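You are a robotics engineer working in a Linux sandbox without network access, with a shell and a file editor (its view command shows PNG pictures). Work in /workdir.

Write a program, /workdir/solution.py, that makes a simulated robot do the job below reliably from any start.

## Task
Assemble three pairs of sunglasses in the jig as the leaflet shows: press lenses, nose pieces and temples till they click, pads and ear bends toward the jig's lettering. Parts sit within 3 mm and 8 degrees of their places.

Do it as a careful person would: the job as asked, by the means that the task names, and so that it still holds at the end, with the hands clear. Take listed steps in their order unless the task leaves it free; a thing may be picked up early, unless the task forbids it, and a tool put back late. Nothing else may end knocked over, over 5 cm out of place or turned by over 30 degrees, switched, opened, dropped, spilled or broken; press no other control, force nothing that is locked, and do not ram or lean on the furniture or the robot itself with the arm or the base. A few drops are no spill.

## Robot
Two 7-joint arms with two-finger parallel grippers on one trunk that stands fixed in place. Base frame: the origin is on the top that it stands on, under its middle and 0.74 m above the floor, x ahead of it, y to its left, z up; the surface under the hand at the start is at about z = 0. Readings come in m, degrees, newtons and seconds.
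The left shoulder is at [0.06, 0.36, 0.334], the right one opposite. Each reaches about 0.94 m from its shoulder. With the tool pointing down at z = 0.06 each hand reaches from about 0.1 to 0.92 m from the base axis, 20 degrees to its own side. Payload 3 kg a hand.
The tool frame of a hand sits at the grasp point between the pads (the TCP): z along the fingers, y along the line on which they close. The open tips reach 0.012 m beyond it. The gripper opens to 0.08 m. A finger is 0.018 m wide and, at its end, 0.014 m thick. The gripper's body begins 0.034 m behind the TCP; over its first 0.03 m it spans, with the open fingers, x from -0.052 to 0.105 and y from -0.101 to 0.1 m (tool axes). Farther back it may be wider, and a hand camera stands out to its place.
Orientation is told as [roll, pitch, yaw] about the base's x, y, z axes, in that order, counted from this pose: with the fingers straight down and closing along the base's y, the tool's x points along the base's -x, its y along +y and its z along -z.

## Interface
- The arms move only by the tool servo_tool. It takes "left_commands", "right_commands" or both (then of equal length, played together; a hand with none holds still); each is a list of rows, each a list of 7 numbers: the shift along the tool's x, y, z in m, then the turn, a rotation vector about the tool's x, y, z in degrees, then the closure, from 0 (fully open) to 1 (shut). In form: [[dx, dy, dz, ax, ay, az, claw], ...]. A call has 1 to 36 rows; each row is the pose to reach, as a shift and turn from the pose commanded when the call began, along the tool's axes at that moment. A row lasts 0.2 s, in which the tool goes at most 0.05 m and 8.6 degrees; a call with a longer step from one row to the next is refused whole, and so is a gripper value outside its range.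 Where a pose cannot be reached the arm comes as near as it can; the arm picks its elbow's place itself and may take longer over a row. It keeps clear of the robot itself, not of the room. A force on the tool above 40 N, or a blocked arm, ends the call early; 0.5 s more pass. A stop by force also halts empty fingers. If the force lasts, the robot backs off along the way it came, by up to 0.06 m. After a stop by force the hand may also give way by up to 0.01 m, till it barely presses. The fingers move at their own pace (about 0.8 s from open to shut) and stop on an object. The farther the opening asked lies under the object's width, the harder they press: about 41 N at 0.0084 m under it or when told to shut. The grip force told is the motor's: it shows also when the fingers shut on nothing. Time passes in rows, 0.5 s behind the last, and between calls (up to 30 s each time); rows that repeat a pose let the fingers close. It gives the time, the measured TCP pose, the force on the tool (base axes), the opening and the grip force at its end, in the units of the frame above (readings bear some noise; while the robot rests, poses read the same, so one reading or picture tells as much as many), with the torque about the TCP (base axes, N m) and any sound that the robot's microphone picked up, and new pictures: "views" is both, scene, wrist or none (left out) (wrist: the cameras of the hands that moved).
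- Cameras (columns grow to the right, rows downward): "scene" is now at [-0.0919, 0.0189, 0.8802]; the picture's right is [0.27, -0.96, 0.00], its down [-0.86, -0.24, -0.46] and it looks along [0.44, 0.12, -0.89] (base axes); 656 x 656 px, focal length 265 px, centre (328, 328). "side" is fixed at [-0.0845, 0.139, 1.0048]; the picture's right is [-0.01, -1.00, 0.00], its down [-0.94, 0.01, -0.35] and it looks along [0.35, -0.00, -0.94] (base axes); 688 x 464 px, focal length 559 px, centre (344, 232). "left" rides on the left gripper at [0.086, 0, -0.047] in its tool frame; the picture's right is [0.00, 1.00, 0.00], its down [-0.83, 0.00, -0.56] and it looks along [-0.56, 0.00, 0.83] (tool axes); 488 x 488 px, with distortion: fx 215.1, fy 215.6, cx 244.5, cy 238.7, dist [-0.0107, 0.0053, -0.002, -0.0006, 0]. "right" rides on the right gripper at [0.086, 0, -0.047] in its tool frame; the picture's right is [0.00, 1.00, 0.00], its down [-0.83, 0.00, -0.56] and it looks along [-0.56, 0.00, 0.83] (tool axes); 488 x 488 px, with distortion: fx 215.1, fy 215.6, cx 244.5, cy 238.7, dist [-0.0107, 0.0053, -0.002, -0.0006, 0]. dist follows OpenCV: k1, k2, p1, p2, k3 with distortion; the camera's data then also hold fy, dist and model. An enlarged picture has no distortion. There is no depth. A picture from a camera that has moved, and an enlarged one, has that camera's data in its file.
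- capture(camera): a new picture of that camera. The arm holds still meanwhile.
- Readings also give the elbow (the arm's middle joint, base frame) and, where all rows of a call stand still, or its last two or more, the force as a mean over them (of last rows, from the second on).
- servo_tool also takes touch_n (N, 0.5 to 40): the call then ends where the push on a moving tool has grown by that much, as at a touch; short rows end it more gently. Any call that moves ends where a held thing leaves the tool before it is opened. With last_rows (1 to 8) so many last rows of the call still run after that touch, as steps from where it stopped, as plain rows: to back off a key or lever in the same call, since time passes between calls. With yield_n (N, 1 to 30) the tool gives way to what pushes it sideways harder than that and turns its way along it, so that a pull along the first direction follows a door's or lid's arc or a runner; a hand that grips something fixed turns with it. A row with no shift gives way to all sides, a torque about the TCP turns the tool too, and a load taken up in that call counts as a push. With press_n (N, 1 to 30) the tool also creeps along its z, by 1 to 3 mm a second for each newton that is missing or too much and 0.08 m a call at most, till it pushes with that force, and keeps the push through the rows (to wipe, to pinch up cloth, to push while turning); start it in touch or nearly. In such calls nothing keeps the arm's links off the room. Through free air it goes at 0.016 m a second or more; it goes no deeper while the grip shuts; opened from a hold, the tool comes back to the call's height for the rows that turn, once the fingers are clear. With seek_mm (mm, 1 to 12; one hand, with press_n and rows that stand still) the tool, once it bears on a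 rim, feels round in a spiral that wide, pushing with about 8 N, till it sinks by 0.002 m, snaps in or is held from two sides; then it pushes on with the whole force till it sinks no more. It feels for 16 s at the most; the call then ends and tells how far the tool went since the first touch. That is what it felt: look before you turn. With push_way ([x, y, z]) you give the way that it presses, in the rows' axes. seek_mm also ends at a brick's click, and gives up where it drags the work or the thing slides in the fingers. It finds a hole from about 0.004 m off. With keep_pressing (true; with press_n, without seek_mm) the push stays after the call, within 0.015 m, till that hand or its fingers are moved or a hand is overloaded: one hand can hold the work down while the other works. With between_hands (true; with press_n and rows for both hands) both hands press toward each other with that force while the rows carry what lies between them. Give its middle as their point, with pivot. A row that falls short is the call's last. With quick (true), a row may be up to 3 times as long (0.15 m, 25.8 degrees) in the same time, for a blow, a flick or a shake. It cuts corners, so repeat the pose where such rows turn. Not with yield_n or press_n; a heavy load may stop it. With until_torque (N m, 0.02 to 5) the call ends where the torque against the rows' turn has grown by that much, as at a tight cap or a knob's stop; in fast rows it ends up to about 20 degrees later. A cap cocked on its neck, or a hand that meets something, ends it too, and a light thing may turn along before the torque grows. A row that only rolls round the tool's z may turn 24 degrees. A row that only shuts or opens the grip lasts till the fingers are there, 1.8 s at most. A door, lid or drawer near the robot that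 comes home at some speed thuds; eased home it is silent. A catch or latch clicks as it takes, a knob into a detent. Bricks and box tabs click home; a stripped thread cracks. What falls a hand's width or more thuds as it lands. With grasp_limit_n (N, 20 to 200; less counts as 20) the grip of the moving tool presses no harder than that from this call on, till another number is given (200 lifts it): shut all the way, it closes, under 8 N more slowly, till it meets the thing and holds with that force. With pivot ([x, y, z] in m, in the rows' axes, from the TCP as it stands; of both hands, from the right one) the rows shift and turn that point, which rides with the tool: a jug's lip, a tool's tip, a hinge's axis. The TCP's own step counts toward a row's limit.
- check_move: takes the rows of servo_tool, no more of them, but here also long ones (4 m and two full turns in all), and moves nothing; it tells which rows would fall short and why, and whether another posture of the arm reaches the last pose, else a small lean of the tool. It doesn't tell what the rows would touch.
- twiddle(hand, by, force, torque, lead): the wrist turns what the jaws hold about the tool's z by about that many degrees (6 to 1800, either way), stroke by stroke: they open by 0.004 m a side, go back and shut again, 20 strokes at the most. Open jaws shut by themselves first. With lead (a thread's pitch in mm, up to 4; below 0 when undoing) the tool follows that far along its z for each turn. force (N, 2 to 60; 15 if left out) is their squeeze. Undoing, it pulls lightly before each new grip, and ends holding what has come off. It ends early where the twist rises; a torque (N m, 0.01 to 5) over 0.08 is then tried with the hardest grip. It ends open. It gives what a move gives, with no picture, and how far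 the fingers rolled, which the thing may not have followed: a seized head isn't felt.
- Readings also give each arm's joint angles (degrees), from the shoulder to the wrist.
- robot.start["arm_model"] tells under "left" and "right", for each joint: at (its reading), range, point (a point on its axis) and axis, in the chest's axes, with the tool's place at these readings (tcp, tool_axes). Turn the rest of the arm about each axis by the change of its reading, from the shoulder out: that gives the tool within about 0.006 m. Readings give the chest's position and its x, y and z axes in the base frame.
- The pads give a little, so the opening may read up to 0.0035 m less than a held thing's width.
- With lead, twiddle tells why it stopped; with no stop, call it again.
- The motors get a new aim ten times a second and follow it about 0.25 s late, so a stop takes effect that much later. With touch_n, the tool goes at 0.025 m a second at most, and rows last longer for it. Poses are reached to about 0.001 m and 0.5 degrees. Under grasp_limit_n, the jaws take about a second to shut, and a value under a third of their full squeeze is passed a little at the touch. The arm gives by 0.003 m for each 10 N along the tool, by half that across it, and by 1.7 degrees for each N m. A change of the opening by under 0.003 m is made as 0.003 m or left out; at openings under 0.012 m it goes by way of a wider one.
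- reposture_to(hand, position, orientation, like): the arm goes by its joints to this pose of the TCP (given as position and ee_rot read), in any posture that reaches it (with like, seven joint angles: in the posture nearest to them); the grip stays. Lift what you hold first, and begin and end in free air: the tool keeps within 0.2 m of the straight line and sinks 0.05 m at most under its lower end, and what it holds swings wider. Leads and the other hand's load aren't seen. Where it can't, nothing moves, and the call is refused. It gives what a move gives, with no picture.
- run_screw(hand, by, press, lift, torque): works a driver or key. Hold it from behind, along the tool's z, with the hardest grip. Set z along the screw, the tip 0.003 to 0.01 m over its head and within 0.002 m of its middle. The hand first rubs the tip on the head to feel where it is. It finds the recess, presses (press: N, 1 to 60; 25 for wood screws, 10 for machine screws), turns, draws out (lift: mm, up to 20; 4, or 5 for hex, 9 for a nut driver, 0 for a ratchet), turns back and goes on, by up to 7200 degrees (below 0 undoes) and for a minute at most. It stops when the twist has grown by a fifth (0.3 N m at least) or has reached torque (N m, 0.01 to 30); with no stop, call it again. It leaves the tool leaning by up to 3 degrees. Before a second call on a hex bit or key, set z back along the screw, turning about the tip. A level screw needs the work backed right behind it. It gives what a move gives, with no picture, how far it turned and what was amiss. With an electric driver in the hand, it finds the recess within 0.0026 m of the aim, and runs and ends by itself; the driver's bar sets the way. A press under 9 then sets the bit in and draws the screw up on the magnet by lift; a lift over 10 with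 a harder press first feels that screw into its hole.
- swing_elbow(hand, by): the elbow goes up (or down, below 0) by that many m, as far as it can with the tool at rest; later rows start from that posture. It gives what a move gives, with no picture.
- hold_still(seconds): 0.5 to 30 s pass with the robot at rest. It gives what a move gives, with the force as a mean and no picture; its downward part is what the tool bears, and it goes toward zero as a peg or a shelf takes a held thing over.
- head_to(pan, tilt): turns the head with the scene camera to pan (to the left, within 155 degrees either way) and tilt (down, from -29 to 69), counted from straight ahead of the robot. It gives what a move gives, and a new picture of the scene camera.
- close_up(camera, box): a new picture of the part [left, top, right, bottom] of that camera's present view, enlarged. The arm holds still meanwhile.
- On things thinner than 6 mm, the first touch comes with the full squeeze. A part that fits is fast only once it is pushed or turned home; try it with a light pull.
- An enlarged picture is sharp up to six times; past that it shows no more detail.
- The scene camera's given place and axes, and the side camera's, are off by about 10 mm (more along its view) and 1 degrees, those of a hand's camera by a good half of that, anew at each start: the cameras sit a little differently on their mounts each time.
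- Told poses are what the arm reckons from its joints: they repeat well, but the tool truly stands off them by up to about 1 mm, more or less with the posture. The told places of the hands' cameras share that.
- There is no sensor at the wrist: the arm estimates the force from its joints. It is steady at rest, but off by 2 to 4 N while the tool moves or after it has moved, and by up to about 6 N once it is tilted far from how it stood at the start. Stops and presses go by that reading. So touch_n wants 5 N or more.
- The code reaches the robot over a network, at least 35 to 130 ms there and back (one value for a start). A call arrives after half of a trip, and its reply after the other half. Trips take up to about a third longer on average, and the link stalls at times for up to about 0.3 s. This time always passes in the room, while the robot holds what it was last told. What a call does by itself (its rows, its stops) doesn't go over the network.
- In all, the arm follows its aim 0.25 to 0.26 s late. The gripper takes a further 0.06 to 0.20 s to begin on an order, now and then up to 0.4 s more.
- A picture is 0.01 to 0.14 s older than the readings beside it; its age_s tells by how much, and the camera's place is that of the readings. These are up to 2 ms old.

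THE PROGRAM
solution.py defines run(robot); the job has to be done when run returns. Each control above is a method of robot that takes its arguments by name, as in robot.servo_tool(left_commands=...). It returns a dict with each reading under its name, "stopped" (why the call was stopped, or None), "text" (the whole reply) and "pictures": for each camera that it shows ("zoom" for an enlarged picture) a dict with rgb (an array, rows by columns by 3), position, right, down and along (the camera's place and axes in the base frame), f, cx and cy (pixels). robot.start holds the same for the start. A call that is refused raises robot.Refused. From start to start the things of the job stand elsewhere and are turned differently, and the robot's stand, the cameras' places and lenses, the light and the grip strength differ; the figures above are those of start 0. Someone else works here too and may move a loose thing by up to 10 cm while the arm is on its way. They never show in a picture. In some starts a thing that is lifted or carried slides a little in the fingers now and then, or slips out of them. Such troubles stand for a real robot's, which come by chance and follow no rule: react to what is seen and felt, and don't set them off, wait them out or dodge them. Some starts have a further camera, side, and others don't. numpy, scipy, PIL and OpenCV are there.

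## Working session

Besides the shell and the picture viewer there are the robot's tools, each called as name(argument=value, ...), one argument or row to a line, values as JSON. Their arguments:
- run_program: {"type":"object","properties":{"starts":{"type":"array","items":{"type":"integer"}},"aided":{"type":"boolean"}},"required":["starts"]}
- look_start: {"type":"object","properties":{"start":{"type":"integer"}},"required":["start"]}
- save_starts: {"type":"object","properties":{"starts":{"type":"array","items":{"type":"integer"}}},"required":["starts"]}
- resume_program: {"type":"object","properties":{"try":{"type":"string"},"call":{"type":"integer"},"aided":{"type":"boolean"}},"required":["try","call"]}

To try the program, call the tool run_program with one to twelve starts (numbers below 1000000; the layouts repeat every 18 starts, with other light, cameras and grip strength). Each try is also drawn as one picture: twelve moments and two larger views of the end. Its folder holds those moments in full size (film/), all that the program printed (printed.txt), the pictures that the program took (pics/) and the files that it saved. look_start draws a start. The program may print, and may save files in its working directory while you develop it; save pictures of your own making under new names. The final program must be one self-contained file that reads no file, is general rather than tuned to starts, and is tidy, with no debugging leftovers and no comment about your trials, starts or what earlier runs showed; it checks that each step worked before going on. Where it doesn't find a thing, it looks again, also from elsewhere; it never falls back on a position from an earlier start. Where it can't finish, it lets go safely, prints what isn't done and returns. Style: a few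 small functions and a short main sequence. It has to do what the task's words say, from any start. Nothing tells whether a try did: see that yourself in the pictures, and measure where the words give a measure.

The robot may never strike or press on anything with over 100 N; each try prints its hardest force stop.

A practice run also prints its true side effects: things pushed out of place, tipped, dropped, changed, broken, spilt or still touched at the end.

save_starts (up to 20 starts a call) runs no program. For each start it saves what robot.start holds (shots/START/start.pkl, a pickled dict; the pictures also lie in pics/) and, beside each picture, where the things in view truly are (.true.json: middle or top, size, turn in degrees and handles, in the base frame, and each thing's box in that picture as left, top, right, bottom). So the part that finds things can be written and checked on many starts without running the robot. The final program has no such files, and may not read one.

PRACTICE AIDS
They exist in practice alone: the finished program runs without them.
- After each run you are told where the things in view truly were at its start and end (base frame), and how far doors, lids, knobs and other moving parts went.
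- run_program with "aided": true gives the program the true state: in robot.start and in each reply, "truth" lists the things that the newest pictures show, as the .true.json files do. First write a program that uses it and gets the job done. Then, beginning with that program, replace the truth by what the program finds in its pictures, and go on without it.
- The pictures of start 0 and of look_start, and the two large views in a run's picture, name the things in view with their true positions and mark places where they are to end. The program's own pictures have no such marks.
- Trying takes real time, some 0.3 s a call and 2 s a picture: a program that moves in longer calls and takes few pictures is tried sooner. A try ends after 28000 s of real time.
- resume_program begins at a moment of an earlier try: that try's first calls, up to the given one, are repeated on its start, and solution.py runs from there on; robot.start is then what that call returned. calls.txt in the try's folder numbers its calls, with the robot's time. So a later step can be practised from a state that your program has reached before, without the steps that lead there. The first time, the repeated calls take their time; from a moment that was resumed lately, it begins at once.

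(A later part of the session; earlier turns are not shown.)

```bash
cd /workdir && sed -n 1,290p src/80_job.py
```

```text
# ---------------------------------------------------------------- taking and placing

Pick = namedtuple('Pick', 'twin grip stop')
Way = namedtuple('Way', 'grip goal stop')
ABOVE, BACK, ALOFT = shift(z=5), shift(z=-60), shift(420, 0, 480)


def approach_with(room, pose, kind, grip, joints_before):
    return room.approach(pose, hand_boxes(grip.width, grip.opening), joints_before, kind.box, pose @ inv(grip.pose))


def spares_palm(kind, grip):
    return clearance(ALOFT @ [grip.pose], hand_boxes(0, 0)[:5], apply(ALOFT, kind.cloud))[0] > 0


def can_pass(grip, second):
    """Tells whether a second hand can come to a gripped part, and the first one leave it, without their touching."""
    pose, steps = inv(grip.pose) @ second.pose, np.linspace(np.eye(4), BACK, 5)
    return all(clearance(ALOFT @ poses, hand_boxes(second.width, second.opening),
                         apply(ALOFT, hand_cloud(round(grip.width), round(grip.opening), step)), 7).min() > 6
               for poses, step in ((pose[None], 15), (pose @ steps, 5), (inv(steps) @ pose, 5)))


class Move:
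    """Plans how to bring a part to one of some poses, with one of some leans. A rough move may let it turn."""

    def __init__(self, cell, part, goals, leans, costs=0, rough=False):
        self.cell, self.part, self.kind, self.goals, self.leans, self.rough = cell, part, part.kind, goals, leans, rough
        self.costs = costs + norm(twist(leans), axis=1)[:, None] / 8
        self.room, self.seconds = cache(lambda arm: cell.room(arm, part)), cache(self.second_grips)

    def ends(self, arm, grip):
        """The goals tipped by each lean of the hand, as low as before, and rough costs of them."""
        tipped = self.goals @ (grip.pose @ self.leans @ inv(grip.pose))[:, None]
        tipped[..., 2, 3] += lowest(self.goals, self.kind.hull) - lowest(tipped, self.kind.hull)
        costs = self.costs + reach_estimate(arm, tipped @ grip.pose) + (np.inf if grip.rough > self.rough else 0)
        return costs.ravel(), tipped.reshape(-1, 4, 4)

    def way(self, arm, grip, joints_before):
        """The cheapest (cost, Way) on which an arm sets the part down."""
        def price(goal):
            offer = approach_with(self.room(arm), above @ goal @ grip.pose, self.kind, grip, joints_before)
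            return offer and (offer[0], Way(grip, goal, offer[1]))

        above = shift(z=2 * (self.part is arm.held)) @ ABOVE
        costs, goals = self.ends(arm, grip)
        return cheapest([(costs[k], [goals[k]]) for k in np.argsort(costs)[:40]], price, 2)

    def may_pass(self):
        return self.part.pose[2, 2] < .5 and self.kind is not NOSE and not self.rough

    def second_grips(self, arm):
        """The (cost, Way) pairs that an arm has if the part is passed to it, the cheapest first."""
        offers = [self.way(arm, grip, arm.parked) for grip in self.kind.grips if spares_palm(self.kind, grip)]
        return sorted([(6 + cost + way.grip.cost, way) for cost, way in filter(None, offers)], key=first)

    def onward(self, arm, grip, joints_before):
        """The cheapest (cost, Way) from a grip. A part that is not upright may go by the other hand."""
        offer = self.way(arm, grip, joints_before)
        if not offer and self.may_pass():
            offer = next((offer for offer in self.seconds(self.cell.other(arm)) if can_pass(grip, offer[1].grip)), None)
        return offer

    def pick(self):
        """The best way to take the part for this move, or None. One that is tucked under a front is rather slid out."""
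        def hope(arm, grip):
            passes = self.seconds(self.cell.other(arm))[:1] if self.may_pass() else []
            return min([self.ends(arm, grip)[0].min(), *map(first, passes)])

        def price(arm, twin, grip):
            start = approach_with(self.room(arm), part.pose @ twin @ grip.pose, kind, grip, arm.joints)
            end = start and spares_palm(kind, grip) and self.onward(arm, grip, start[1].joints)
            return end and (start[0] + end[0] - hope(arm, grip), Pick(twin, grip, start[1]))

        part, kind = self.part, self.kind
        if self.cell.tucks(part) and part.tries % 4:
            return None
        rough = part.rough_grips() if self.rough or self.may_pass() else []
        choices = product(self.cell.arms, [*product(kind.twins, kind.grips), *product([np.eye(4)], rough)])
        options = [(grip.cost + self.cell.switch_cost(arm) + reach_estimate(arm, part.pose @ twin @ grip.pose), (arm, twin, grip))
                   for arm, (twin, grip) in choices]
        best = cheapest([(cost + hope(arm, grip), (arm, twin, grip)) for cost, (arm, twin, grip) in options if cost < np.inf],
                        price, 6)


def spot(cell, arm, part, spread, blockers):
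    """The pose of a part as it is seen from just before it, or None. In the hand's shadow its edges have to do."""
    kind, grain = part.kind, max(part.kind.grain, .35)
    picture = arm.snap(part.middle(), kind.shape.radius + 15, [*cell.blockers(part), *blockers])
    pose = fit(kind.shape, part.pose, [picture], spread, grain)
    mark = max(merit(kind, pose, [picture]), support(kind.shape, pose, picture, grain) / 3.5)
    return pose if mark > kind.sure / 2 and norm(apply(pose, kind.shape.middle) - part.middle()) < 3.5 * spread[0] else None


def close_on(arm, part, grip, goal):
    """Shuts the fingers on a part, near the tool pose of a grip. Tells whether they hold it."""
    arm.jaws(0, grasp_limit_n=part.kind.force)
    if -max(2.5, grip.width / (3 if grip.rough else 4.5)) < arm.width - grip.width < 2.5:
        x, _, z = place(inv(goal) @ arm.pose)
        arm.held, arm.grip = part, grip._replace(pose=grip.pose @ shift(x, 0, z), width=arm.width)
        part.was_held = True
    return bool(arm.held)


def take(cell, part, pick):
    """Grips a part and lifts it. A lens lies lower if it is upside down."""
    arm, grip = pick.stop.arm, pick.grip
    cell.go(pick.stop)
    arm.jaws(grip.opening)
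    if (pose := spot(cell, arm, part, (1, 1, .5, .5, .5, 1.5, 0), [])) is None:
        raise Gone(part, 'is no longer where it was')
    goal, deeper = pose @ pick.twin @ grip.pose, 1.2 * part.may_be_flipped()
    if arm.lower(shift(z=-deeper) @ goal) > part.kind.slack + deeper or not close_on(arm, part, grip, goal):
        arm.failures.append(goal)
        arm.release(grip.opening)
    arm.rise(pick.stop.hover[2, 3])
    if not arm.held:
        raise Mishap(f'the fingers missed a {part.kind.name}')


def let_go(arm, stop):
    """Opens the fingers and rises. A part that clings to a pad is taken down again and peeled off."""
    low, cloud = arm.pose, arm.held.cloud() if arm.held else None
    for _ in range(4):
        arm.release(arm.grip.opening)
        arm.rise(stop.hover[2, 3])
        if cloud is None or clearance(arm.pose[None], hand_boxes(0, 0), cloud)[0] < 1:
            return
        arm.jaws(0)
        if arm.width < 1.5:
            return
        arm.lower(low)
        arm.release(arm.width + 6)
        arm.play(low @ shift(z=2) @ turns('z', (8, 15, 8, 0, -8, -15, -8, 0)))


def seeming_shift(shape, pose, picture):
    """How far off a thing seems in a picture, as a motion in the base frame. It is nothing where it is unclear."""
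    grain = .55 if shape is JIG else .3
    seen = fit(shape, pose, [picture], (1.2, 1.2, .5, .15, .15, .3, 0), grain)
    return seen @ inv(pose) if support(shape, seen, picture, grain) > .3 else np.eye(4)


def measure_hold(arm, others=()):
    """Finds how the held part lies in the fingers. With pictures from the side, a long slide down is also looked for."""
    part, kind = arm.held, arm.held.kind
    pictures = [arm.snap(part.middle(), kind.shape.radius + 8), *others]
    guesses = [(part.pose, (1, .5, .5, .4, 1.5, 1, 0))]
    guesses += [(shift(z=-slide) @ part.pose, (3, .5, 3, 1.5, 8, 2, 0)) for slide in range(0, 41 if others else 1, 8)]
    poses = [fit(kind.shape, pose, pictures, spread, kind.grain / 1.5, inv(pose) @ arm.pose) for pose, spread in guesses]
    unmoved, *marks = [merit(kind, pose, pictures) for pose in poses]
    part.pose = poses[np.argmax([1.15 * unmoved + .03, *marks])]
    arm.grip = arm.grip._replace(pose=inv(part.pose) @ arm.pose)


def line_up(cell, goal):
    """Measures the held part, and the jig or a lens's front, from above a goal. Returns the goal as found.

    A temple is also seen from the side."""
    arm, part, others = cell.arm, cell.arm.held, []
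    fronts = [(front.kind.shape, front.pose) for front in cell.seated_fronts()
              if part.kind in LENS.values() and norm(place(front.pose - goal)) < 40]
    picture = arm.snap(place(goal), 115, [*cell.blockers(), (part.kind.shape, part.pose)])
    error = seeming_shift(*[*fronts, (JIG, cell.jig)][0], picture)
    if part.stands():
        with suppress(Mishap):
            others.append(cell.glance(place(part.pose), 115, arm.pose[:3, 1]))
            others[0].camera = error @ inv(seeming_shift(JIG, cell.jig, others[0])) @ others[0].camera
    if not arm.grip.rough:
        measure_hold(arm, others)
    return error @ goal


def check_side(cell):
    """Holds a lens edge-on before the parked hand's camera, where its bow tells which way up it is."""
    arm, other, lens = cell.arm, cell.other(cell.arm), cell.arm.held
    shown = frame(place(other.pose @ other.camera)) @ turn('yz', 29, -45 * np.sign(other.base[1])) @ shift(400)
    poses = [pose for pose in shown @ yaws(90) @ arm.grip.pose if abs(pose[:3, 1] @ shown[:3, 0]) < .5]
    offer = cheapest([(reach_estimate(arm, pose), (pose, pose, arm.joints)) for pose in poses], cell.room(arm).posture)
    if not offer:
        raise Mishap(f'a {lens.kind.name} cannot be shown to the camera')
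    cell.go(offer[1])
    bows = []
    for tilt in turns('y', range(-9, 10, 3)):
        arm.glide(shown @ tilt @ inv(shown) @ offer[1].pose)
        picture = other.snap(lens.middle(), 40, [arm.outline()])
        pose = fit(lens.kind.shape, lens.pose, [picture], (1.5, 1.5, 1.5, 2, 2, 1, 0), .25)
        bows.append(bow(picture, frame(place(pose), shown[:3, :3]), .75 * arm.width / 2))
    lens.may_have_tumbled = False
    arm.grip = arm.grip._replace(pose=lens.kind.flips[int(min(bows)[1] < 0)] @ arm.grip.pose)
    lens.pose = arm.pose @ inv(arm.grip.pose)


def meeting(cell, second):
    """Stops high above the table at which the idle hand comes to a second grip on the held part."""
    arms, grips = (cell.arm, cell.other(cell.arm)), np.array([cell.arm.grip.pose, second.pose])
    rooms = [cell.room(arm, cell.arm.held) for arm in arms]
    across = Rotation.align_vectors([(0, -arms[0].base[1], 0)], [grips[0, :3, 2] - grips[1, :3, 2]])[0].as_matrix()
    grips = frame(axes=across) @ shift(*-place(grips).mean(0)) @ grips

    def price(poses):
        offers = [room.posture(pose, pose @ BACK, room.arm.joints) for room, pose in zip(rooms, poses)]
        return all(offers) and (sum(map(first, offers)), [stop for _, stop in offers])

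    options = [ALOFT @ roll @ grips for roll in turns('y', range(0, 360, 20))]
    if offer := cheapest([(2 * poses[:, 2, 2].sum(), [poses]) for poses in options], price, 18):
        return offer[1]
    raise Mishap('the hands cannot meet')


def hand_over(cell, second):
    """Passes the held part to the other hand."""
    part, (giving, taking) = cell.arm.held, meeting(cell, second)
    giver, taker = giving.arm, taking.arm
    cell.go(giving)
    giver.glide(giving.pose)
    measure_hold(giver)
    try:
        taker.jaws(second.opening)
        travel(taking, cell.room(taker))
        pose = spot(cell, taker, part, (2, 2, 2, 1, 1, 1, 0), [giver.outline()])
        if pose is None or np.abs(twist(inv(taking.pose) @ pose @ second.pose)).max() > 10:
            raise Mishap(f'a {part.kind.name} has turned in the fingers')
        if taker.glide(pose @ second.pose, 3, touch_n=8)['stopped'] or not close_on(taker, part, second, pose @ second.pose):
            raise Mishap(f'a {part.kind.name} could not be passed on')
        cell.arm, giver.held = taker, None
    finally:
        idle = cell.other(cell.arm)
        idle.release(giver.grip.opening if idle is giver else second.opening)
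        idle.glide(idle.aim @ BACK, 4)
        cell.park(idle)


def set_on(cell, way, gap):
    """Lowers the held part until it touches within a gap above its goal. Returns the stop that served."""
    arm, kind, (_, goal, stop) = cell.arm, cell.arm.held.kind, way
    cell.go(stop)
    for _ in range(3):
        pose = line_up(cell, goal) @ arm.grip.pose
        if np.abs(twist(inv(stop.pose) @ ABOVE @ pose)).max() > 8:
            if not (offer := approach_with(cell.room(arm), ABOVE @ pose, kind, arm.grip, arm.joints)):
                break
            cell.go(stop := offer[1])
            continue
        try:
            if arm.lower(shift(z=-2) @ pose) < gap + 2 or arm.snapped:
                return stop
        except Gone as gone:
            if gone.part.pose[2, 3] - goal[2, 3] < gap and not gone.part.stands():
                return stop
            raise
        arm.rise(stop.hover[2, 3])
    arm.failures.append(stop.pose)
    raise Mishap(f'a {kind.name} does not go down')


def deliver(move, gap):
    """Brings the held part to a goal of a move, in this hand or the other. Returns the stop at which it touches."""
    cell = move.cell
    offer = move.onward(cell.arm, cell.arm.grip, cell.arm.joints)
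    if not offer:
        raise Mishap(f'a {move.kind.name} cannot be set down as it is held')
    if offer[1].stop.arm is not cell.arm:
        hand_over(cell, offer[1].grip)
    cell.arm.snapped = False
    return set_on(cell, offer[1], gap)


def ground_plan(cell, part, height):
    """The places of all that reaches above a height round a part, to be searched."""
    points = np.vstack([cell.room(arm, part).points for arm in cell.arms])
    return KDTree(points[(points[:, 2] > height) & (points[:, 2] < 200), :2])


def site_costs(cell, part, middles):
    """How awkward some places would be for a part. Chance varies the retries.

    It is bad to be hard to reach, beyond the leaflet's foot, hemmed in, far off, or where it is now."""
    costs = (1, .5) @ np.sort([reach_estimate(arm, frame(middles) @ DOWN) for arm in cell.arms], 0)
    costs += np.maximum(0, apply(inv(cell.jig @ cell.leaflet), middles)[:, 0] + 20) / 30
    for height, wanted, weight in ((0, 60, 1.5), (10, 55, 4), (40, 150, 6)):
        costs += weight * np.maximum(0, 1 - ground_plan(cell, part, height).query(middles[:, :2])[0] / wanted)
    distances = norm(middles - part.middle(), axis=1)
    return costs + distances / 500 + 3 * (distances < 80) + rng.random(len(costs)) * max(0, part.tries - 1)


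def move_aside(cell, part):
    """A move to a free place on the table, as upright as can be and leaning no more than lets the part fall into place."""
    kind, low, chosen = part.kind, ground_plan(cell, part, 0), []
```

```bash
cd /workdir && sed -n 290,560p src/80_job.py
```

```text
    kind, low, chosen = part.kind, ground_plan(cell, part, 0), []
    leans = np.array([0, *np.outer((10, 20, 30, 40, 55), (-1, 1)).flat])
    spots = cell.jig @ [shift(x, y) @ yaw for x, y, yaw in product(range(-245, 240, 40), range(-380, 500, 40), yaws(45))]
    for rest in kind.rests:
        lying = rest @ shift(*-kind.shape.middle)
        x, y, z = apply(lying, kind.cloud).T
        steadiness = max(0, np.degrees(np.arctan(min(np.ptp(x), np.ptp(y)) / 2 / (z.mean() - z.min()))) - 5)
        goals = spots @ shift(z=-z.min()) @ lying
        goals = goals[low.query(apply(goals, kind.cloud[::15])[..., :2], distance_upper_bound=30)[0].min(1) > 28]
        costs = site_costs(cell, part, apply(goals, kind.shape.middle)[:, 0]) + angle(rest[:3, 2], UP) / 6
        chosen += [(goals[k], np.where(abs(leans) > steadiness, np.inf, costs[k])) for k in np.argsort(costs)[:48]]
    goals, costs = map(np.array, zip(*chosen))
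    return Move(cell, part, goals, turns('y', leans), costs.T, True)


def set_aside(cell, part):
    """Moves a part to a free place from where it is easy to take."""
    move = move_aside(cell, part)
    if not (pick := move.pick()):
        return nudge(cell, part)
    take(cell, part, pick)
    let_go(cell.arm, deliver(move, 8))


def fingertips(cell, point, tilts):
    """Yields (cost, arm, pose) for the ways to bring shut fingertips down on a point."""
    leaning = np.array([turn('y', tilt) @ DOWN @ shift(5.5 * np.sign(tilt), 0, -12) for tilt in tilts])
    poses = frame(point, level(cell.arm.aim @ DOWN, 0)[:3, :3]) @ np.vstack(np.array(yaws(30))[:, None] @ leaning)
    for arm in cell.arms:
        costs = angle(-poses[:, :3, 2], UP) / 8 + norm(twist(inv(arm.pose) @ poses)[:, 3:], axis=1) / 100
        costs += cell.switch_cost(arm) + reach_estimate(arm, poses)
        yield from ((cost, arm, pose) for cost, pose in zip(costs, poses) if cost < np.inf)


def press_home(cell, part, spot):
    """Presses on a part with the shut fingertips, above a spot. Tells whether it clicked."""
    room = cache(lambda arm: cell.room(arm, part))
    ways = fingertips(cell, spot + UP * part.kind.cloud[:, 2].max(), range(-30, 31, 15))
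    offer = cheapest([(cost, (arm, ABOVE @ pose)) for cost, arm, pose in ways],
                     lambda arm, pose: room(arm).approach(pose, hand_boxes(0, 0), arm.joints))
    if not offer:
        raise Mishap(f'a {part.kind.name} cannot be pressed where it lies')
    stop, arm = offer[1], offer[1].arm
    arm.jaws(0)
    cell.go(stop)
    arm.snapped = False
    if arm.lower(shift(z=-7) @ stop.pose) > 5.7 or not arm.press():
        arm.failures.append(stop.pose)
    arm.rise(stop.hover[2, 3])
    return arm.snapped


def strokes(cell, part):
    """Yields (cost, start, way, dip) for fingertips that shove a part where nothing holds it back, or drag it by its top."""
    cloud, others = part.cloud(), [(other.kind.shape, other.pose) for other in cell.parts if other is not part]
    heights, low = relief([(STATION, cell.jig), *cell.blockers(part), *others]), cloud[:, 2].min()
    ways = np.vstack([oval(0, 0, 0, length, length, count=18) for length in (20, 40, 65)])
    for way, cost in zip(ways, site_costs(cell, part, part.middle() + ways) + 4 * (norm(ways, axis=1) < 30)):
        gaps = heights(cloud + np.linspace(0, way, 25)[:, None]).min(1)
        if gaps[0] - gaps.min() > max(1, part.tries / 2 - 1):
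            continue
        for height in np.linspace(low + 1, cloud[:, 2].max() - 2.5, 4):
            rear = min(cloud[cloud[:, 2] > height + 1.5], key=way.dot)
            aside = abs(np.cross(unit(way), rear - part.middle())[2])
            start = np.r_[rear[:2], height] - 17 * unit(way) + rng.uniform(-7, 7) * np.cross(UP, unit(way))
            yield cost + aside / 10 + (height - low) / 15, start, way + 5 * unit(way), 0
        for lead in (0, part.kind.shape.radius):
            top = cloud[np.argmin(norm(cloud - part.middle() - lead * unit(way), axis=1) / 4 - cloud[:, 2])]
            yield cost + 6 + lead / 50, np.r_[top[:2], cloud[norm(cloud - top, axis=1) < 20, 2].max() + 1], way, 4


def nudge(cell, part):
    """Shoves or drags a part that cannot be gripped where it lies."""
    room, hand = cache(cell.room), hand_boxes(0, 0)
    others = room(cell.arm, part).points
    others = others[norm(others - part.middle(), axis=1) < 300]

    def price(arm, pose, way, dip):
        poses = frame(np.linspace(0, way, 8)) @ shift(z=-dip / 2) @ pose
        if clearance(poses, hand[5:], others, 1).min() > .5 and clearance(poses, hand[:5], others, 1).min() > .5:
            offer = room(arm).approach(pose, hand, arm.joints)
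            return offer and room(arm, part).approach(poses[-1], hand, arm.joints) and (offer[0], (offer[1], way, dip))

    offer = cheapest([(cost + more, (arm, pose, *stroke)) for cost, start, *stroke in strokes(cell, part)
                      for more, arm, pose in fingertips(cell, start, range(-45, 46, 15))], price)
    if not offer:
        raise Mishap(f'a {part.kind.name} cannot be moved from where it lies')
    (arm, pose, hover, _), way, dip = offer[1]
    arm.jaws(0)
    cell.go(offer[1][0])
    arm.failures.append(pose)
    if arm.lower(shift(z=-dip) @ pose) < 2 + dip:
        arm.glide(frame(way) @ shift(z=-dip / 4) @ arm.aim, 3, touch_n=10)
        part.pose = frame(.85 * place(arm.pose - pose) * (1, 1, 0)) @ part.pose
    arm.rise(hover[2, 3])


# ---------------------------------------------------------------- the job

def seat_pose(cell, seat):
    return cell.jig @ shift(*seat.place)


def loose(cell, kind=None):
    return [part for part in cell.parts if kind in (part.kind, None) and not part.seat]


def in_the_way(cell, part, goal, margin=5):
    """The loose parts that lie on a part, or within a margin of where it is to go. A front would wall small ones in."""
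    here, there = KDTree(part.cloud()[:, :2]), KDTree(apply(goal, part.kind.cloud)[:, :2])

    def hinders(other):
        points = other.cloud()
        gaps, nearest = here.query(points[:, :2])
        covers = (gaps < 1.5).any() and np.median((points[:, 2] - part.cloud()[nearest, 2])[gaps < 1.5]) > 0
        walled = part.kind in FRONT.values() and other.kind not in FRONT.values()
        return there.query(points[:, :2])[0].min() < margin + 15 * walled or covers and not part.stands()

    return [other for other in loose(cell) if other is not part and not other.stands() and hinders(other)]


def misfit(part, goal):
    """How far any point of a part is from where it would be at a pose."""
    return min(norm(apply(part.pose @ twin, part.kind.cloud) - apply(goal, part.kind.cloud), axis=1).max()
               for twin in part.kind.twins)


def lies_at(part, goal):
    """Tells whether a part lies on its seat. Nothing but its placing sets which way a nose piece points."""
    return misfit(part, goal) < 3.5 and (part.kind is not NOSE or abs(twist(inv(goal) @ part.pose)[5]) < 4.5)


def measure(cell, part):
    if not part.stands() and not cell.inspect(part):
        raise Gone(part, 'is no longer where it was')


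def make_fast(cell, part, seat):
    """Checks a front in its nest, or presses another part until it clicks. One that will not may be upside down."""
    goal = seat_pose(cell, seat)
    if not (part.kind in LENS.values() and press_home(cell, part, place(goal))):
        measure(cell, part)
        if not lies_at(part, goal):
            raise Mishap(f'a {part.kind.name} does not lie on its seat')
        if part.kind not in FRONT.values() and not any(press_home(cell, part, place(goal)) for _ in range(2)):
            part.pose = part.pose @ NOSE.flips[part.kind is NOSE]
            raise Mishap(f'a {part.kind.name} did not click')
    part.pose, part.seat = goal, seat


def insert(cell, part, seat, move, pick):
    """Carries a part to its seat and makes it fast."""
    take(cell, part, pick)
    if part.may_be_flipped():
        check_side(cell)
    stop, arm = deliver(move, part.kind.gap), cell.arm
    if part.stands() and not arm.press():
        arm.rise(stop.hover[2, 3])
        raise Mishap(f'a {part.kind.name} did not click')
    let_go(arm, stop)
    if arm.snapped and part.kind not in FRONT.values():
        part.pose, part.seat = seat_pose(cell, seat), seat
    else:
        make_fast(cell, part, seat)


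def work_on(cell, seat):
    """Fills a seat, or does what has to be done before it can be filled."""
    if all(part.is_doubtful() for part in loose(cell, seat.kind)):
        cell.search()
    if not loose(cell, seat.kind):
        raise Mishap(f'a {seat.kind.name} was not found')
    goal = seat_pose(cell, seat)
    part = min(loose(cell, seat.kind),
               key=lambda part: (misfit(part, goal) > 10, part.tries // 2, len(in_the_way(cell, part, goal))))
    part.tries += 1
    hindrances = in_the_way(cell, part, goal)
    if not hindrances:
        measure(cell, part)
        if lies_at(part, goal) and part.tries % 2:
            return make_fast(cell, part, seat)
        move = Move(cell, part, goal[None], turns('x', part.kind.leans))
        if pick := move.pick():
            return insert(cell, part, seat, move, pick)
        hindrances = (in_the_way(cell, part, part.pose, 15), in_the_way(cell, part, goal, 30), [])[part.tries % 3]
    if hindrances:
        part = min(hindrances, key=lambda other: other.tries)
        part.tries += 1
        measure(cell, part)
    set_aside(cell, part)


def free_hand(cell, at_once):
    """Lays the held part in a free place, or as a last resort straight down."""
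    arm = cell.arm
    if at_once:
        stop = Stop(arm, arm.pose, arm.pose, arm.joints)
        arm.lower(shift(z=-arm.held.cloud()[:, 2].min()) @ arm.pose)
    else:
        stop = deliver(move_aside(cell, arm.held), 8)
    let_go(arm, stop)


def recover(cell, mishap):
    """Frees the hand after a mishap, and looks for a part that has gone."""
    for attempt in range(8):
        try:
            cell.arm.rise(cell.arm.pose[2, 3] + 20)
            if cell.arm.held:
                free_hand(cell, attempt > 2)
            break
        except Mishap as further:
            mishap = further
    if isinstance(mishap, Gone):
        cell.parts.remove(mishap.part)
        with suppress(Mishap):
            cell.search(mishap.part.middle())


def check_fronts(cell):
    """A front whose edges do not show in its nest counts as loose again."""
    for front in cell.seated_fronts():
        kind, pictures = front.kind, cell.views(front)
        pose = fit(kind.shape, front.pose, pictures, (1, 1, 1, .5, .5, .5, 0), kind.grain)
        if max(support(kind.shape, pose, picture, kind.grain) for picture in pictures) < .25:
            front.seat = None


def open_steps(cell):
    """The seats that are still to be filled, by the leaflet's steps."""
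    filled = [part.seat for part in cell.parts]
    return list(filter(None, ([seat for seat in seats if seat not in filled] for seats in STEPS)))


def assemble(cell):
    """Fills the seats step by step, in each step those first that nothing is in the way of."""
    tries = Counter()

    def trouble(seat):
        goal = seat_pose(cell, seat)
        return tries[seat] // 3 + min([len(in_the_way(cell, part, goal)) for part in loose(cell, seat.kind)], default=9)

    while open_steps(cell):
        seat = min(open_steps(cell)[0], key=trouble)
        tries[seat] += 1 if loose(cell, seat.kind) else 10
        if tries[seat] > 42:
            raise Mishap(f'gave up on a {seat.kind.name}')
        try:
            work_on(cell, seat) if tries[seat] % 6 else check_fronts(cell)
        except Mishap as mishap:
            print(f'Trying again: {mishap}.')
            recover(cell, mishap)


def run(robot):
    cell = Cell(robot)
    try:
        cell.prepare()
        assemble(cell)
        check_fronts(cell)
    except Mishap as mishap:
        print(f'Stopped: {mishap}.')
    undone = [f'{seat.kind.name} of the {seat.colour} pair' for seats in open_steps(cell) for seat in seats]
    print('Not done: ' + ', '.join(undone) if undone else 'All three pairs are assembled.')
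    with suppress(Mishap):
        cell.park(cell.arm)
```

```bash
cd /workdir && grep -E "CALIB|RACK|PRINT|missed" runs/039_start103/log.txt | head -40; cat dev/ev.sh; echo; grep -h CALIB runs/039_*/log.txt runs/038_*/log.txt | cut -c1-150
```

```text
  30    62   12 CALIB left [0.72, -4.3, -3.52, 0.53, -0.46, 0.13] [364.5 220.5  -0.8][0.  0.  0.1] [151.8 150.  132. ]
  56   103   15 CALIB right [1.22, -2.86, 11.03, 0.37, 0.49, -0.76] [365.6 219.4  -0.7][0. 0. 0.] [141.5 130.5 111.5]
  64   115   16 RACK [('red', 0.28), ('red', 0.18), ('bla', 0.3), ('bla', 0.34), ('cre', 0.31), ('cre', 0.3)]
 180   362  126 PRINT Trying again: the fingers missed a black front.
 211   422  134 PRINT Trying again: the fingers missed a black front.
 258   506  143 PRINT Trying again: a black front does not go down.
 849  1579  279 PRINT Trying again: a red temple is no longer where it was.
 859  1593  280 RACK [('cre', 0.31), ('cre', 0.3), ('nos', 0.52), ('blu', 0.83), ('blu', 0.7), ('gre', 0.68), ('gre', 0.57), ('bro', 0.61), ('bro', 0.41), ('red', 0.39), ('cre', 0.55), ('nos', 0.56), ('nos', 0.57), ('bla', 0.34), ('red', 0.27), ('red', 0.25), ('bla', 0.36), ('bla', 0.4)]
 865  1603  281 PRINT Trying again: a red temple is no longer where it was.
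 875  1618  282 RACK [('cre', 0.31), ('cre', 0.3), ('nos', 0.52), ('blu', 0.83), ('blu', 0.7), ('gre', 0.68), ('gre', 0.57), ('bro', 0.61), ('bro', 0.41), ('red', 0.39), ('cre', 0.55), ('nos', 0.56), ('nos', 0.57), ('bla', 0.34), ('red', 0.28), ('red', 0.25), ('bla', 0.31), ('bla', 0.37)]
 881  1628  283 PRINT Trying again: a red temple is no longer where it was.
 891  1643  284 RACK [('cre', 0.31), ('cre', 0.3), ('nos', 0.52), ('blu', 0.83), ('blu', 0.7), ('gre', 0.68), ('gre', 0.57), ('bro', 0.61), ('bro', 0.41), ('red', 0.39), ('cre', 0.55), ('nos', 0.56), ('nos', 0.57), ('bla', 0.34), ('red', 0.24), ('red', 0.23), ('bla', 0.33), ('bla', 0.39)]
 898  1654  285 PRINT Trying again: a red temple is no longer where it was.
 908  1668  287 RACK [('cre', 0.31), ('cre', 0.3), ('nos', 0.52), ('blu', 0.83), ('blu', 0.7), ('gre', 0.68), ('gre', 0.57), ('bro', 0.61), ('bro', 0.41), ('red', 0.39), ('cre', 0.55), ('nos', 0.56), ('nos', 0.57), ('bla', 0.34), ('red', 0.28), ('red', 0.24), ('bla', 0.34), ('bla', 0.38)]
 914  1678  287 PRINT Trying again: a red temple is no longer where it was.
 924  1693  289 RACK [('cre', 0.31), ('cre', 0.3), ('nos', 0.52), ('blu', 0.83), ('blu', 0.7), ('gre', 0.68), ('gre', 0.57), ('bro', 0.61), ('bro', 0.41), ('red', 0.39), ('cre', 0.55), ('nos', 0.56), ('nos', 0.57), ('bla', 0.34), ('red', 0.24), ('red', 0.24), ('bla', 0.36), ('bla', 0.39)]
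 930  1703  290 PRINT Trying again: a red temple is no longer where it was.
 940  1718  291 RACK [('cre', 0.31), ('cre', 0.3), ('nos', 0.52), ('blu', 0.83), ('blu', 0.7), ('gre', 0.68), ('gre', 0.57), ('bro', 0.61), ('bro', 0.41), ('red', 0.39), ('cre', 0.55), ('nos', 0.56), ('nos', 0.57), ('bla', 0.34), ('red', 0.26), ('red', 0.25), ('bla', 0.38), ('bla', 0.38)]
1004  1824  296 PRINT Trying again: a red temple is no longer where it was.
1014  1838  298 RACK [('cre', 0.31), ('cre', 0.3), ('nos', 0.52), ('blu', 0.83), ('blu', 0.7), ('gre', 0.68), ('gre', 0.57), ('bro', 0.61), ('bro', 0.41), ('red', 0.39), ('cre', 0.55), ('nos', 0.56), ('nos', 0.57), ('bla', 0.34), ('bla', 0.38), ('bla', 0.38), ('red', 0.26), ('red', 0.25)]
1020  1848  299 PRINT Trying again: a red temple is no longer where it was.
1030  1863  300 RACK [('cre', 0.31), ('cre', 0.3), ('nos', 0.52), ('blu', 0.83), ('blu', 0.7), ('gre', 0.68), ('gre', 0.57), ('bro', 0.61), ('bro', 0.41), ('red', 0.39), ('cre', 0.55), ('nos', 0.56), ('nos', 0.57), ('bla', 0.34), ('bla', 0.38), ('bla', 0.38), ('red', 0.28), ('red', 0.24)]
1056  1899  302 PRINT Trying again: a red temple is no longer where it was.
1066  1914  303 RACK [('cre', 0.31), ('cre', 0.3), ('nos', 0.52), ('blu', 0.83), ('blu', 0.7), ('gre', 0.68), ('gre', 0.57), ('bro', 0.61), ('bro', 0.41), ('red', 0.39), ('cre', 0.55), ('nos', 0.56), ('nos', 0.57), ('bla', 0.34), ('bla', 0.38), ('bla', 0.38), ('red', 0.29), ('red', 0.24)]
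1072  1924  304 PRINT Trying again: a red temple is no longer where it was.
1082  1939  305 RACK [('cre', 0.31), ('cre', 0.3), ('nos', 0.52), ('blu', 0.83), ('blu', 0.7), ('gre', 0.68), ('gre', 0.57), ('bro', 0.61), ('bro', 0.41), ('red', 0.39), ('cre', 0.55), ('nos', 0.56), ('nos', 0.57), ('bla', 0.34), ('bla', 0.38), ('bla', 0.38), ('red', 0.24), ('red', 0.22)]
1108  1976  308 PRINT Trying again: a red temple is no longer where it was.
1118  1991  309 RACK [('cre', 0.31), ('cre', 0.3), ('nos', 0.52), ('blu', 0.83), ('blu', 0.7), ('gre', 0.68), ('gre', 0.57), ('bro', 0.61), ('bro', 0.41), ('red', 0.39), ('cre', 0.55), ('nos', 0.56), ('nos', 0.57), ('bla', 0.34), ('bla', 0.38), ('bla', 0.38), ('red', 0.25), ('red', 0.24)]
1124  2001  310 PRINT Trying again: a red temple is no longer where it was.
1134  2016  312 RACK [('cre', 0.31), ('cre', 0.3), ('nos', 0.52), ('blu', 0.83), ('blu', 0.7), ('gre', 0.68), ('gre', 0.57), ('bro', 0.61), ('bro', 0.41), ('red', 0.39), ('cre', 0.55), ('nos', 0.56), ('nos', 0.57), ('bla', 0.34), ('bla', 0.38), ('bla', 0.38), ('red', 0.24), ('red', 0.25)]
1140  2027  313 PRINT Trying again: a red temple is no longer where it was.
1150  2041  314 RACK [('cre', 0.31), ('cre', 0.3), ('nos', 0.52), ('blu', 0.83), ('blu', 0.7), ('gre', 0.68), ('gre', 0.57), ('bro', 0.61), ('bro', 0.41), ('red', 0.39), ('cre', 0.55), ('nos', 0.56), ('nos', 0.57), ('bla', 0.34), ('bla', 0.38), ('bla', 0.38), ('red', 0.25), ('red', 0.24)]
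1156  2052  315 PRINT Trying again: a red temple is no longer where it was.
1166  2066  316 RACK [('cre', 0.31), ('cre', 0.3), ('nos', 0.52), ('blu', 0.83), ('blu', 0.7), ('gre', 0.68), ('gre', 0.57), ('bro', 0.61), ('bro', 0.41), ('red', 0.39), ('cre', 0.55), ('nos', 0.56), ('nos', 0.57), ('bla', 0.34), ('bla', 0.38), ('bla', 0.38), ('red', 0.24), ('red', 0.26)]
1172  2077  318 PRINT Trying again: a red temple is no longer where it was.
1182  2091  319 RACK [('cre', 0.31), ('cre', 0.3), ('nos', 0.52), ('blu', 0.83), ('blu', 0.7), ('gre', 0.68), ('gre', 0.57), ('bro', 0.61), ('bro', 0.41), ('red', 0.39), ('cre', 0.55), ('nos', 0.56), ('nos', 0.57), ('bla', 0.34), ('bla', 0.38), ('bla', 0.38), ('red', 0.27), ('red', 0.22)]
1188  2102  320 PRINT Trying again: a red temple is no longer where it was.
1198  2116  321 RACK [('cre', 0.31), ('cre', 0.3), ('nos', 0.52), ('blu', 0.83), ('blu', 0.7), ('gre', 0.68), ('gre', 0.57), ('bro', 0.61), ('bro', 0.41), ('red', 0.39), ('cre', 0.55), ('nos', 0.56), ('nos', 0.57), ('bla', 0.34), ('bla', 0.38), ('bla', 0.38), ('red', 0.28), ('red', 0.28)]
1204  2127  322 PRINT Trying again: a red temple is no longer where it was.
1214  2141  324 RACK [('cre', 0.31), ('cre', 0.3), ('nos', 0.52), ('blu', 0.83), ('blu', 0.7), ('gre', 0.68), ('gre', 0.57), ('bro', 0.61), ('bro', 0.41), ('red', 0.39), ('cre', 0.55), ('nos', 0.56), ('nos', 0.57), ('bla', 0.34), ('bla', 0.38), ('bla', 0.38), ('red', 0.23), ('red', 0.26)]
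#!/bin/bash
# ev.sh RUN FROM TO: two-view sightings, plans and events, short
awk -v a=$2 -v b=$3 '$1+0>=a && $1+0<=b' /workdir/runs/$1/log.txt | grep -E "sight [a-z ]*\[[0-9]+,|plan|put|PRINT|GAP|NUDGE|RELAY|PRESSED|SEARCHED|side " | grep -v "plan .* None" | cut -c1-5,16- | sed 's/\( 0\.[0-9][0-9]\)\( 0\.[0-9][0-9]\)*/\1/; s/\.[0-9]\([] ]\)/\1/g; s/\.\([] ]\)/\1/g; s/  */ /g; s/\[ /[/g; s/nose piece/N/; s/TRUE d\[[^]]*\]//; s/PRINT Trying again: //; s/put .* goal/ goal/' | cut -c1-120

  39    76   19 CALIB left [-0.31, 2.6, -6.08, 0.37, -0.12, 0.2] [315.3 270.2   0.3][ 0.   0.  -0.3] [115.2 105.5  94.5]
  64   116   21 CALIB right [-0.09, -3.78, -1.61, 0.18, -0.05, -0.07] [315.6 270.1   0.5][ 0.   0.  -0.2] [100.5  95.8  88.5]
  30    62   12 CALIB left [0.72, -4.3, -3.52, 0.53, -0.46, 0.13] [364.5 220.5  -0.8][0.  0.  0.1] [151.8 150.  132. ]
  56   103   15 CALIB right [1.22, -2.86, 11.03, 0.37, 0.49, -0.76] [365.6 219.4  -0.7][0. 0. 0.] [141.5 130.5 111.5]
  37    76   13 CALIB left [6.5, -0.75, -0.65, 0.04, 0.47, 0.34] [314.7 -79.8  -0.3][ 0.   0.  -0.1] [157.2 159.5 154. ]
  67   126   16 CALIB right [-0.04, 2.54, 4.91, -0.04, -0.48, -0.25] [315.1 -79.8   0.3][ 0.   0.  -0.1] [176.  174.  162.8]
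  28    54   12 CALIB left [0.88, -6.67, 3.25, -0.12, 0.59, 0.01] [364.6 -29.6   0.3][ 0.   0.  -0.2] [156.2 153.  139. ]
  54    93   15 CALIB right [-1.6, -3.42, -1.17, -0.29, -0.35, -0.08] [365.5 -30.3   0.2][ 0.  0. -0.] [159.  153.5 138.5]
  34    67   12 CALIB left [3.31, 0.62, 8.86, 0.01, -0.07, -0.28] [364.8 219.8  -0.2][0.  0.  0.2] [142.  145.5 136. ]
  61   111   15 CALIB right [-1.33, -4.63, -19.7, -0.2, 0.51, 0.47] [365.3 220.1   0.9][0.  0.  0.1] [126.5 124.  115. ]
  35    62   13 CALIB left [3.01, -6.26, 4.3, -0.03, 0.08, -0.07] [364.7  20.9  -0.7][0.  0.  0.1] [156.5 154.  147.8]
  63   102   16 CALIB right [-3.46, -1.6, -13.6, -0.19, 0.78, -0.52] [365.3  20.4   0.5][ 0.   0.  -0.1] [157.8 157.8 149.5]
  32    61   13 CALIB left [-1.09, 2.89, 1.13, 0.43, -0.11, -0.25] [365.  -30.6   0.4][ 0.   0.  -0.2] [159.8 142.2 122.5]
  61   102   16 CALIB right [5.35, 5.4, -7.35, -0.29, 0.13, 0.05] [365.2 -30.1   0.1][ 0.   0.  -0.1] [170.5 157.  136.5]
  31    61   13 CALIB left [0.09, -8.71, 6.28, 0.39, -0.36, 0.45] [364.2 -80.2   0.4][ 0.   0.  -0.3] [201.5 185.8 166.5]
  62   112   16 CALIB right [3.93, -1.83, 0.37, 0.34, -0.2, -0.02] [363.9 -79.5   0.8][0. 0. 0.] [199.5 190.5 175. ]
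  28    53   12 CALIB left [-7.41, -3.12, -1.62, -0.35, -0.04, 0.29] [365.4  20.   -0.3][ 0.  0. -0.] [156.  146.5 132.2]
  49    82   15 CALIB right [0.66, -0.74, -4.8, -0.67, -0.08, -0.06] [365.4  19.5   0.6][0. 0. 0.] [135.8 128.8 116.5]
  34    70   12 CALIB left [-1.93, 2.03, 8.4, 0.25, -0.54, -0.47] [315.1 -79.7  -0.2][ 0.  0. -0.] [140.  138.  128.8]
  65   121   15 CALIB right [-0.02, 5.34, 5.86, -0.17, 0.12, 0.25] [314.8 -79.7   0.4][ 0.   0.  -0.2] [155.5 150.8 142.5]
  34    66   12 CALIB left [-3.07, -3.8, 4.82, -0.5, -0.28, -0.04] [316.2 169.8   1.4][ 0.   0.  -0.1] [182.5 174.2 152.8]
  59   108   15 CALIB right [5.35, -4.38, 11.59, 0.22, 0.01, -0.09] [313.9 170.3  -0.3][0. 0. 0.] [148.2 139.5 124. ]
  35    70   12 CALIB left [-3.86, 3.25, -6.12, 0.19, 0.26, 0.37] [315.2 -79.6  -0.3][0. 0. 0.] [161.2 167.  166. ]
  61   110   15 CALIB right [0.1, 1.04, -7.55, 0.62, -0.26, -0.33] [315.6 -80.2   0.3][ 0.   0.  -0.1] [145.5 146.  141. ]
  33    64   12 CALIB left [-2.67, 3.87, -9.42, -0.7, 0.08, 0.26] [315.2 -79.4  -0.5][ 0.   0.  -0.4] [173.5 169.5 157. ]
  59   104   15 CALIB right [3.87, -8.89, -3.89, 0.08, 0.73, -0.13] [314.7 -80.6  -0.2][ 0.   0.  -0.1] [208.  192.5 173.2]
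  29    56   12 CALIB left [-1.17, -2.6, -0.88, 0.04, 0.66, 0.63] [364.8  20.1   0.1][ 0.   0.  -0.2] [185.5 174.2 145.8]
  54    93   15 CALIB right [0.97, 3.52, 2.45, -0.11, -0.14, -0.3] [365.3  19.9  -0.2][0.  0.  0.1] [180.5 179.  159. ]
  36    72   17 CALIB left [-0.78, -2.83, 0.79, -0.32, 0.01, 0.3] [365.  -81.5  -0. ][ 0.   0.  -0.1] [166.5 155.5 142.5]
  65   118   20 CALIB right [-3.39, -1.75, -3.96, -0.13, 0.29, -0.55] [364.9 -80.2   0.6][0.  0.  0.2] [150.5 147.8 141. ]
  30    55   12 CALIB left [2.42, -0.57, -10.84, 0.25, 0.22, 0.16] [364.6 -81.6   0.5][ 0.   0.  -0.1] [175.  165.5 153.5]
  61   107   15 CALIB right [0.78, 2.61, 3.45, 0.3, 0.22, 0.45] [364.5 -80.6  -0.1][0.  0.  0.1] [148.8 149.2 139. ]
  29    54   12 CALIB left [0.63, -0.04, 10.36, -0.66, 0.13, -0.15] [364.7  19.5   0.4][0.  0.  0.1] [174.  166.5 155.5]
  50    83   14 CALIB right [-0.78, -1.06, -0.68, 0.44, -0.35, 0.22] [364.6  20.3   0.2][0.  0.  0.1] [176.2 173.5 160. ]
  33    68   12 CALIB left [3.24, -5.75, -0.86, 0.24, 0.22, -0.22] [315.  169.5   0.5][0. 0. 0.] [136.  133.5 123.8]
  59   111   15 CALIB right [-0.2, 2.13, -0.27, -0.03, 0.19, -0.16] [314.7 169.4  -0.3][ 0.   0.  -0.3] [122.2 128.2 122. ]
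  28    52   12 CALIB left [2.01, -1.71, 1.88, -0.57, -1.01, 0.41] [365.   20.1  -0.5][ 0.   0.  -0.3] [157.  147.2 132. ]
  49    79   14 CALIB right [-0.94, -1.65, 0.82, 0.1, -0.21, -0.16] [364.9  20.8  -0.3][ 0.   0.  -0.1] [151.2 137.5 120.8]
  29    54   13 CALIB left [-2.41, -1.4, -5.32, 0.22, -0.16, 0.09] [364.2 -79.5   0.3][ 0.   0.  -0.1] [143.5 143.8 129.2]
  58   101   15 CALIB right [4.15, 2.36, 15.42, -0.06, -0.53, 0.37] [364.9 -79.5   0.5][ 0.   0.  -0.1] [151.8 151.5 137.5]
  35    72   12 CALIB left [5.33, -1.72, 2.2, 0.15, 0.05, 0.51] [314.2 -81.1  -0.3][ 0.   0.  -0.2] [205.  187.  166.5]
  68   127   15 CALIB right [0.55, 2.48, -0.98, 0.27, -0.13, -0.07] [313.  -80.6  -0.9][ 0.   0.  -0.1] [197.5 181.5 158.5]
  34    71   13 CALIB left [4.01, 5.08, 3.78, 0.46, -0.39, 0.23] [315.5 269.6   0.2][ 0.   0.  -0.3] [129.5 128.2 117.8]
  59   113   15 CALIB right [-10.65, -6.46, -7.31, 0.21, 0.6, 0.29] [315.1 269.6   0.3][0.  0.  0.1] [119.  113.8 100.5]
  27    50   12 CALIB left [-1.65, -1.35, 1.81, -0.2, 0.18, -0.38] [365.4 -80.7   0.4][0.  0.  0.1] [168.8 163.  147.8]
  57    98   15 CALIB right [-3.06, -5.81, 5.28, -0.51, -0.43, 0.21] [364.7 -80.4  -0.4][ 0.   0.  -0.3] [220.5 211.8 191.2]
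  32    64   12 CALIB left [-1.33, -1.03, 5.61, 0.13, -1.21, -0.01] [364.3 118.9   0.9][ 0.   0.  -0.2] [156.  145.2 125.5]
  53    93   14 CALIB right [-3.51, -1.68, -7.6, -0.06, -0.1, 0.53] [364.3 120.3   0.6][0.  0.  0.1] [153.2 148.  130.5]
```

```bash
cd /workdir && grep -n -E "fit .* temple" runs/039_start103/log.txt | head -40 | cut -c1-200
```

```text
105:  64   115   15   fit cream temple [17, 18] [-101.6  335.    12.5][ -0.3  -2.9 -89.5] d [ 0.  -1.6  0.  -0.3  0.1  0.5] sup 0.45
106:  64   115   16   fit cream temple [17, 18] [-58.8 336.   13. ][  0.2  -2.8 -89.1] d [-1.   1.2  0.6  0.2  0.2  0.9] sup 0.31
107:  64   115   16   fit cream temple [17, 18] [-20.7 334.6  12.5][  0.2  -3.  -90.5] d [ 0.4 -0.7 -0.   0.2 -0.  -0.5] sup 0.45
108:  64   115   16   fit cream temple [17, 18] [ 19.9 334.6  12.6][  0.6  -3.1 -90.6] d [ 0.4 -0.1  0.   0.6 -0.1 -0.6] sup 0.41
109:  64   115   16   fit cream temple [17, 18] [ 60.1 335.1  12.4][  0.5  -3.2 -90.2] d [-0.1  0.1 -0.1  0.5 -0.2 -0.2] sup 0.50
110:  64   115   16   fit cream temple [17, 18] [ 99.5 335.4  12.7][  0.3  -2.9 -90.5] d [-0.4 -0.5  0.2  0.2  0.1 -0.5] sup 0.36
1083: 792  1481  274   fit cream temple [158] [ 59.4 335.4  12.4][ -0.2  -3.2 -90.5] d [-0.3 -0.7  0.  -0.8 -0.  -0.3] sup 0.67
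1101: 806  1505  275   fit cream temple [161, 160] [-63.  -65.6  72.9][ 0.8 -0.9 -0.1] d [ 0.7  1.8  0.8  0.9 -0.8  0.2] sup 0.65
1102: 806  1505  275   fit cream temple [161, 160] [-63.1 -65.5  72.7][ 0.9 -0.9 -0.4] d [ 0.7  1.9  0.6  1.  -0.8 -0.1] sup 0.57
1103: 806  1505  275   fit cream temple [161, 160] [-63.  -65.5  72.8][ 0.9 -0.9 -0.5] d [ 0.7  1.8  8.7  1.  -0.8 -0.2] sup 0.58
1104: 806  1505  275   fit cream temple [161, 160] [-61.1 -65.5  63.9][ 0.7 -2.   0.4] d [ 2.7  1.9  7.8  0.9 -1.9  0.7] sup 0.30
1105: 806  1505  275   fit cream temple [161, 160] [-49.6 -64.7  48. ][ 1.  -5.1  0.3] d [14.1  2.8 -0.1  1.1 -5.   0.6] sup 0.36
1106: 806  1505  275   fit cream temple [161, 160] [-40.9 -64.6  34. ][  1.  -11.1  -0.1] d [ 22.8   2.9  -6.1   1.1 -11.    0.3] sup 0.45
1107: 806  1505  275   fit cream temple [161, 160] [-40.9 -64.6  34. ][  1.  -11.1  -0. ] d [ 22.8   2.9   1.9   1.1 -11.    0.3] sup 0.45
1128: 821  1531  276   fit cream temple [162] [ 99.5 338.4  12.4][ -0.3  -2.4 -90.2] d [-3.  -0.  -0.2 -0.5  0.5  0.3] sup 0.43
1146: 835  1555  277   fit cream temple [165, 164] [-61.3  65.6  73.5][-0.4 -1.  -0.1] d [ 2.4 -0.6  0.9 -0.3 -0.9 -0. ] sup 0.53
1147: 835  1555  277   fit cream temple [165, 164] [-61.2  65.6  74.5][-0.4 -1.3 -0. ] d [ 2.4 -0.6  1.9 -0.3 -1.2  0.1] sup 0.40
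1148: 835  1555  277   fit cream temple [165, 164] [-61.1  65.5  74. ][-0.4 -1.4  0. ] d [ 2.5 -0.6  9.4 -0.3 -1.3  0.1] sup 0.59
1149: 835  1555  277   fit cream temple [165, 164] [-60.   65.3  60.4][-0.6 -1.7 -1.3] d [ 3.7 -0.9  3.8 -0.5 -1.6 -1.3] sup 0.39
1150: 835  1555  278   fit cream temple [165, 164] [-61.4  65.6  60.5][-0.6 -1.3  1.8] d [ 2.3 -0.6 11.9 -0.4 -1.3  1.9] sup 0.38
1151: 835  1555  278   fit cream temple [165, 164] [-51.7  65.5  48.4][ 0.  -7.7 -2.4] d [11.9 -0.6  7.8 -0.1 -7.6 -2.3] sup 0.41
1152: 835  1555  278   fit cream temple [165, 164] [-9.2 66.2 43.4][ -0.6 -20.3   1.2] d [ 54.4   0.1  10.7  -0.3 -20.2   1.1] sup 0.32
1172: 849  1579  279   fit red temple [166] [-96.7 335.5  12.7][  0.4  -2.9 -90.2] d [-0.4  4.9  0.2  0.7  0.1 -0.7] sup 0.93
1184: 859  1593  279   fit cream temple [167, 168] [-101.2  334.7   12.6][ -0.1  -2.8 -89.3] d [ 0.3 -1.2  0.1 -0.1  0.2  0.7] sup 0.46
1185: 859  1593  280   fit cream temple [167, 168] [-61.4 334.4  12.6][ -0.3  -3.1 -89.1] d [ 0.6 -1.4  0.1 -0.3 -0.1  0.9] sup 0.41
1186: 859  1593  280   fit cream temple [167, 168] [-21.7 334.9  12.6][ -0.2  -3.  -89.9] d [ 0.1 -1.7  0.1 -0.2 -0.   0.1] sup 0.74
1187: 859  1593  280   fit cream temple [167, 168] [ 19.  335.1  12.7][  0.4  -3.1 -91.3] d [-0.1 -1.   0.2  0.3 -0.1 -1.3] sup 0.72
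1188: 859  1593  280   fit cream temple [167, 168] [ 60.4 336.   12.4][ -0.7  -5.4 -89.6] d [-1.   0.4 -0.  -0.6 -2.4  0.4] sup 0.06
1189: 859  1593  280   fit cream temple [167, 168] [100.2 334.8  12.6][ -0.1  -2.6 -89.9] d [ 0.2  0.2  0.1 -0.1  0.4  0.1] sup 0.03
1200: 865  1603  281   fit red temple [169] [-96.7 335.5  12.5][  0.3  -2.7 -90. ] d [-0.7  4.5 -0.1  0.4  0.  -0.6] sup 0.92
1212: 875  1618  281   fit cream temple [170, 171] [-101.1  334.6   12.5][  0.   -2.7 -89.6] d [ 0.4 -1.1  0.   0.   0.3  0.4] sup 0.53
1213: 875  1618  282   fit cream temple [170, 171] [-61.3 334.5  12.7][ -0.2  -3.  -89.4] d [ 0.5 -1.3  0.2 -0.2  0.   0.6] sup 0.47
1214: 875  1618  282   fit cream temple [170, 171] [-21.8 335.   12.6][ -0.2  -2.9 -89.9] d [-0.  -1.8  0.1 -0.2  0.1  0.1] sup 0.64
1215: 875  1618  282   fit cream temple [170, 171] [ 19.  334.8  12.7][  0.5  -3.1 -91.4] d [ 0.2 -1.   0.2  0.4 -0.1 -1.4] sup 0.61
1216: 875  1618  282   fit cream temple [170, 171] [ 60.2 335.5  12.4][ -0.5  -4.6 -89.9] d [-0.5  0.2 -0.  -0.5 -1.6  0. ] sup 0.06
1217: 875  1618  282   fit cream temple [170, 171] [100.3 334.9  12.8][ -0.1  -2.5 -89.9] d [ 0.1  0.3  0.3 -0.1  0.5  0.1] sup 0.06
1228: 881  1628  283   fit red temple [172] [-96.4 335.6  12.5][  0.5  -2.5 -90.2] d [-0.9  4.7 -0.   0.4  0.2 -0.7] sup 0.93
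1240: 891  1643  283   fit cream temple [173, 174] [-101.2  334.6   12.6][ -0.3  -1.9 -88.8] d [ 0.4 -1.2  0.1 -0.2  1.1  1.2] sup 0.43
1241: 891  1643  284   fit cream temple [173, 174] [-61.4 334.4  12.6][ -0.3  -2.9 -89.1] d [ 0.6 -1.4  0.  -0.2  0.1  0.9] sup 0.40
1242: 891  1643  284   fit cream temple [173, 174] [-22.  335.   12.7][ -0.3  -2.9 -89.8] d [-0.  -2.   0.2 -0.3  0.1  0.2] sup 0.64
```

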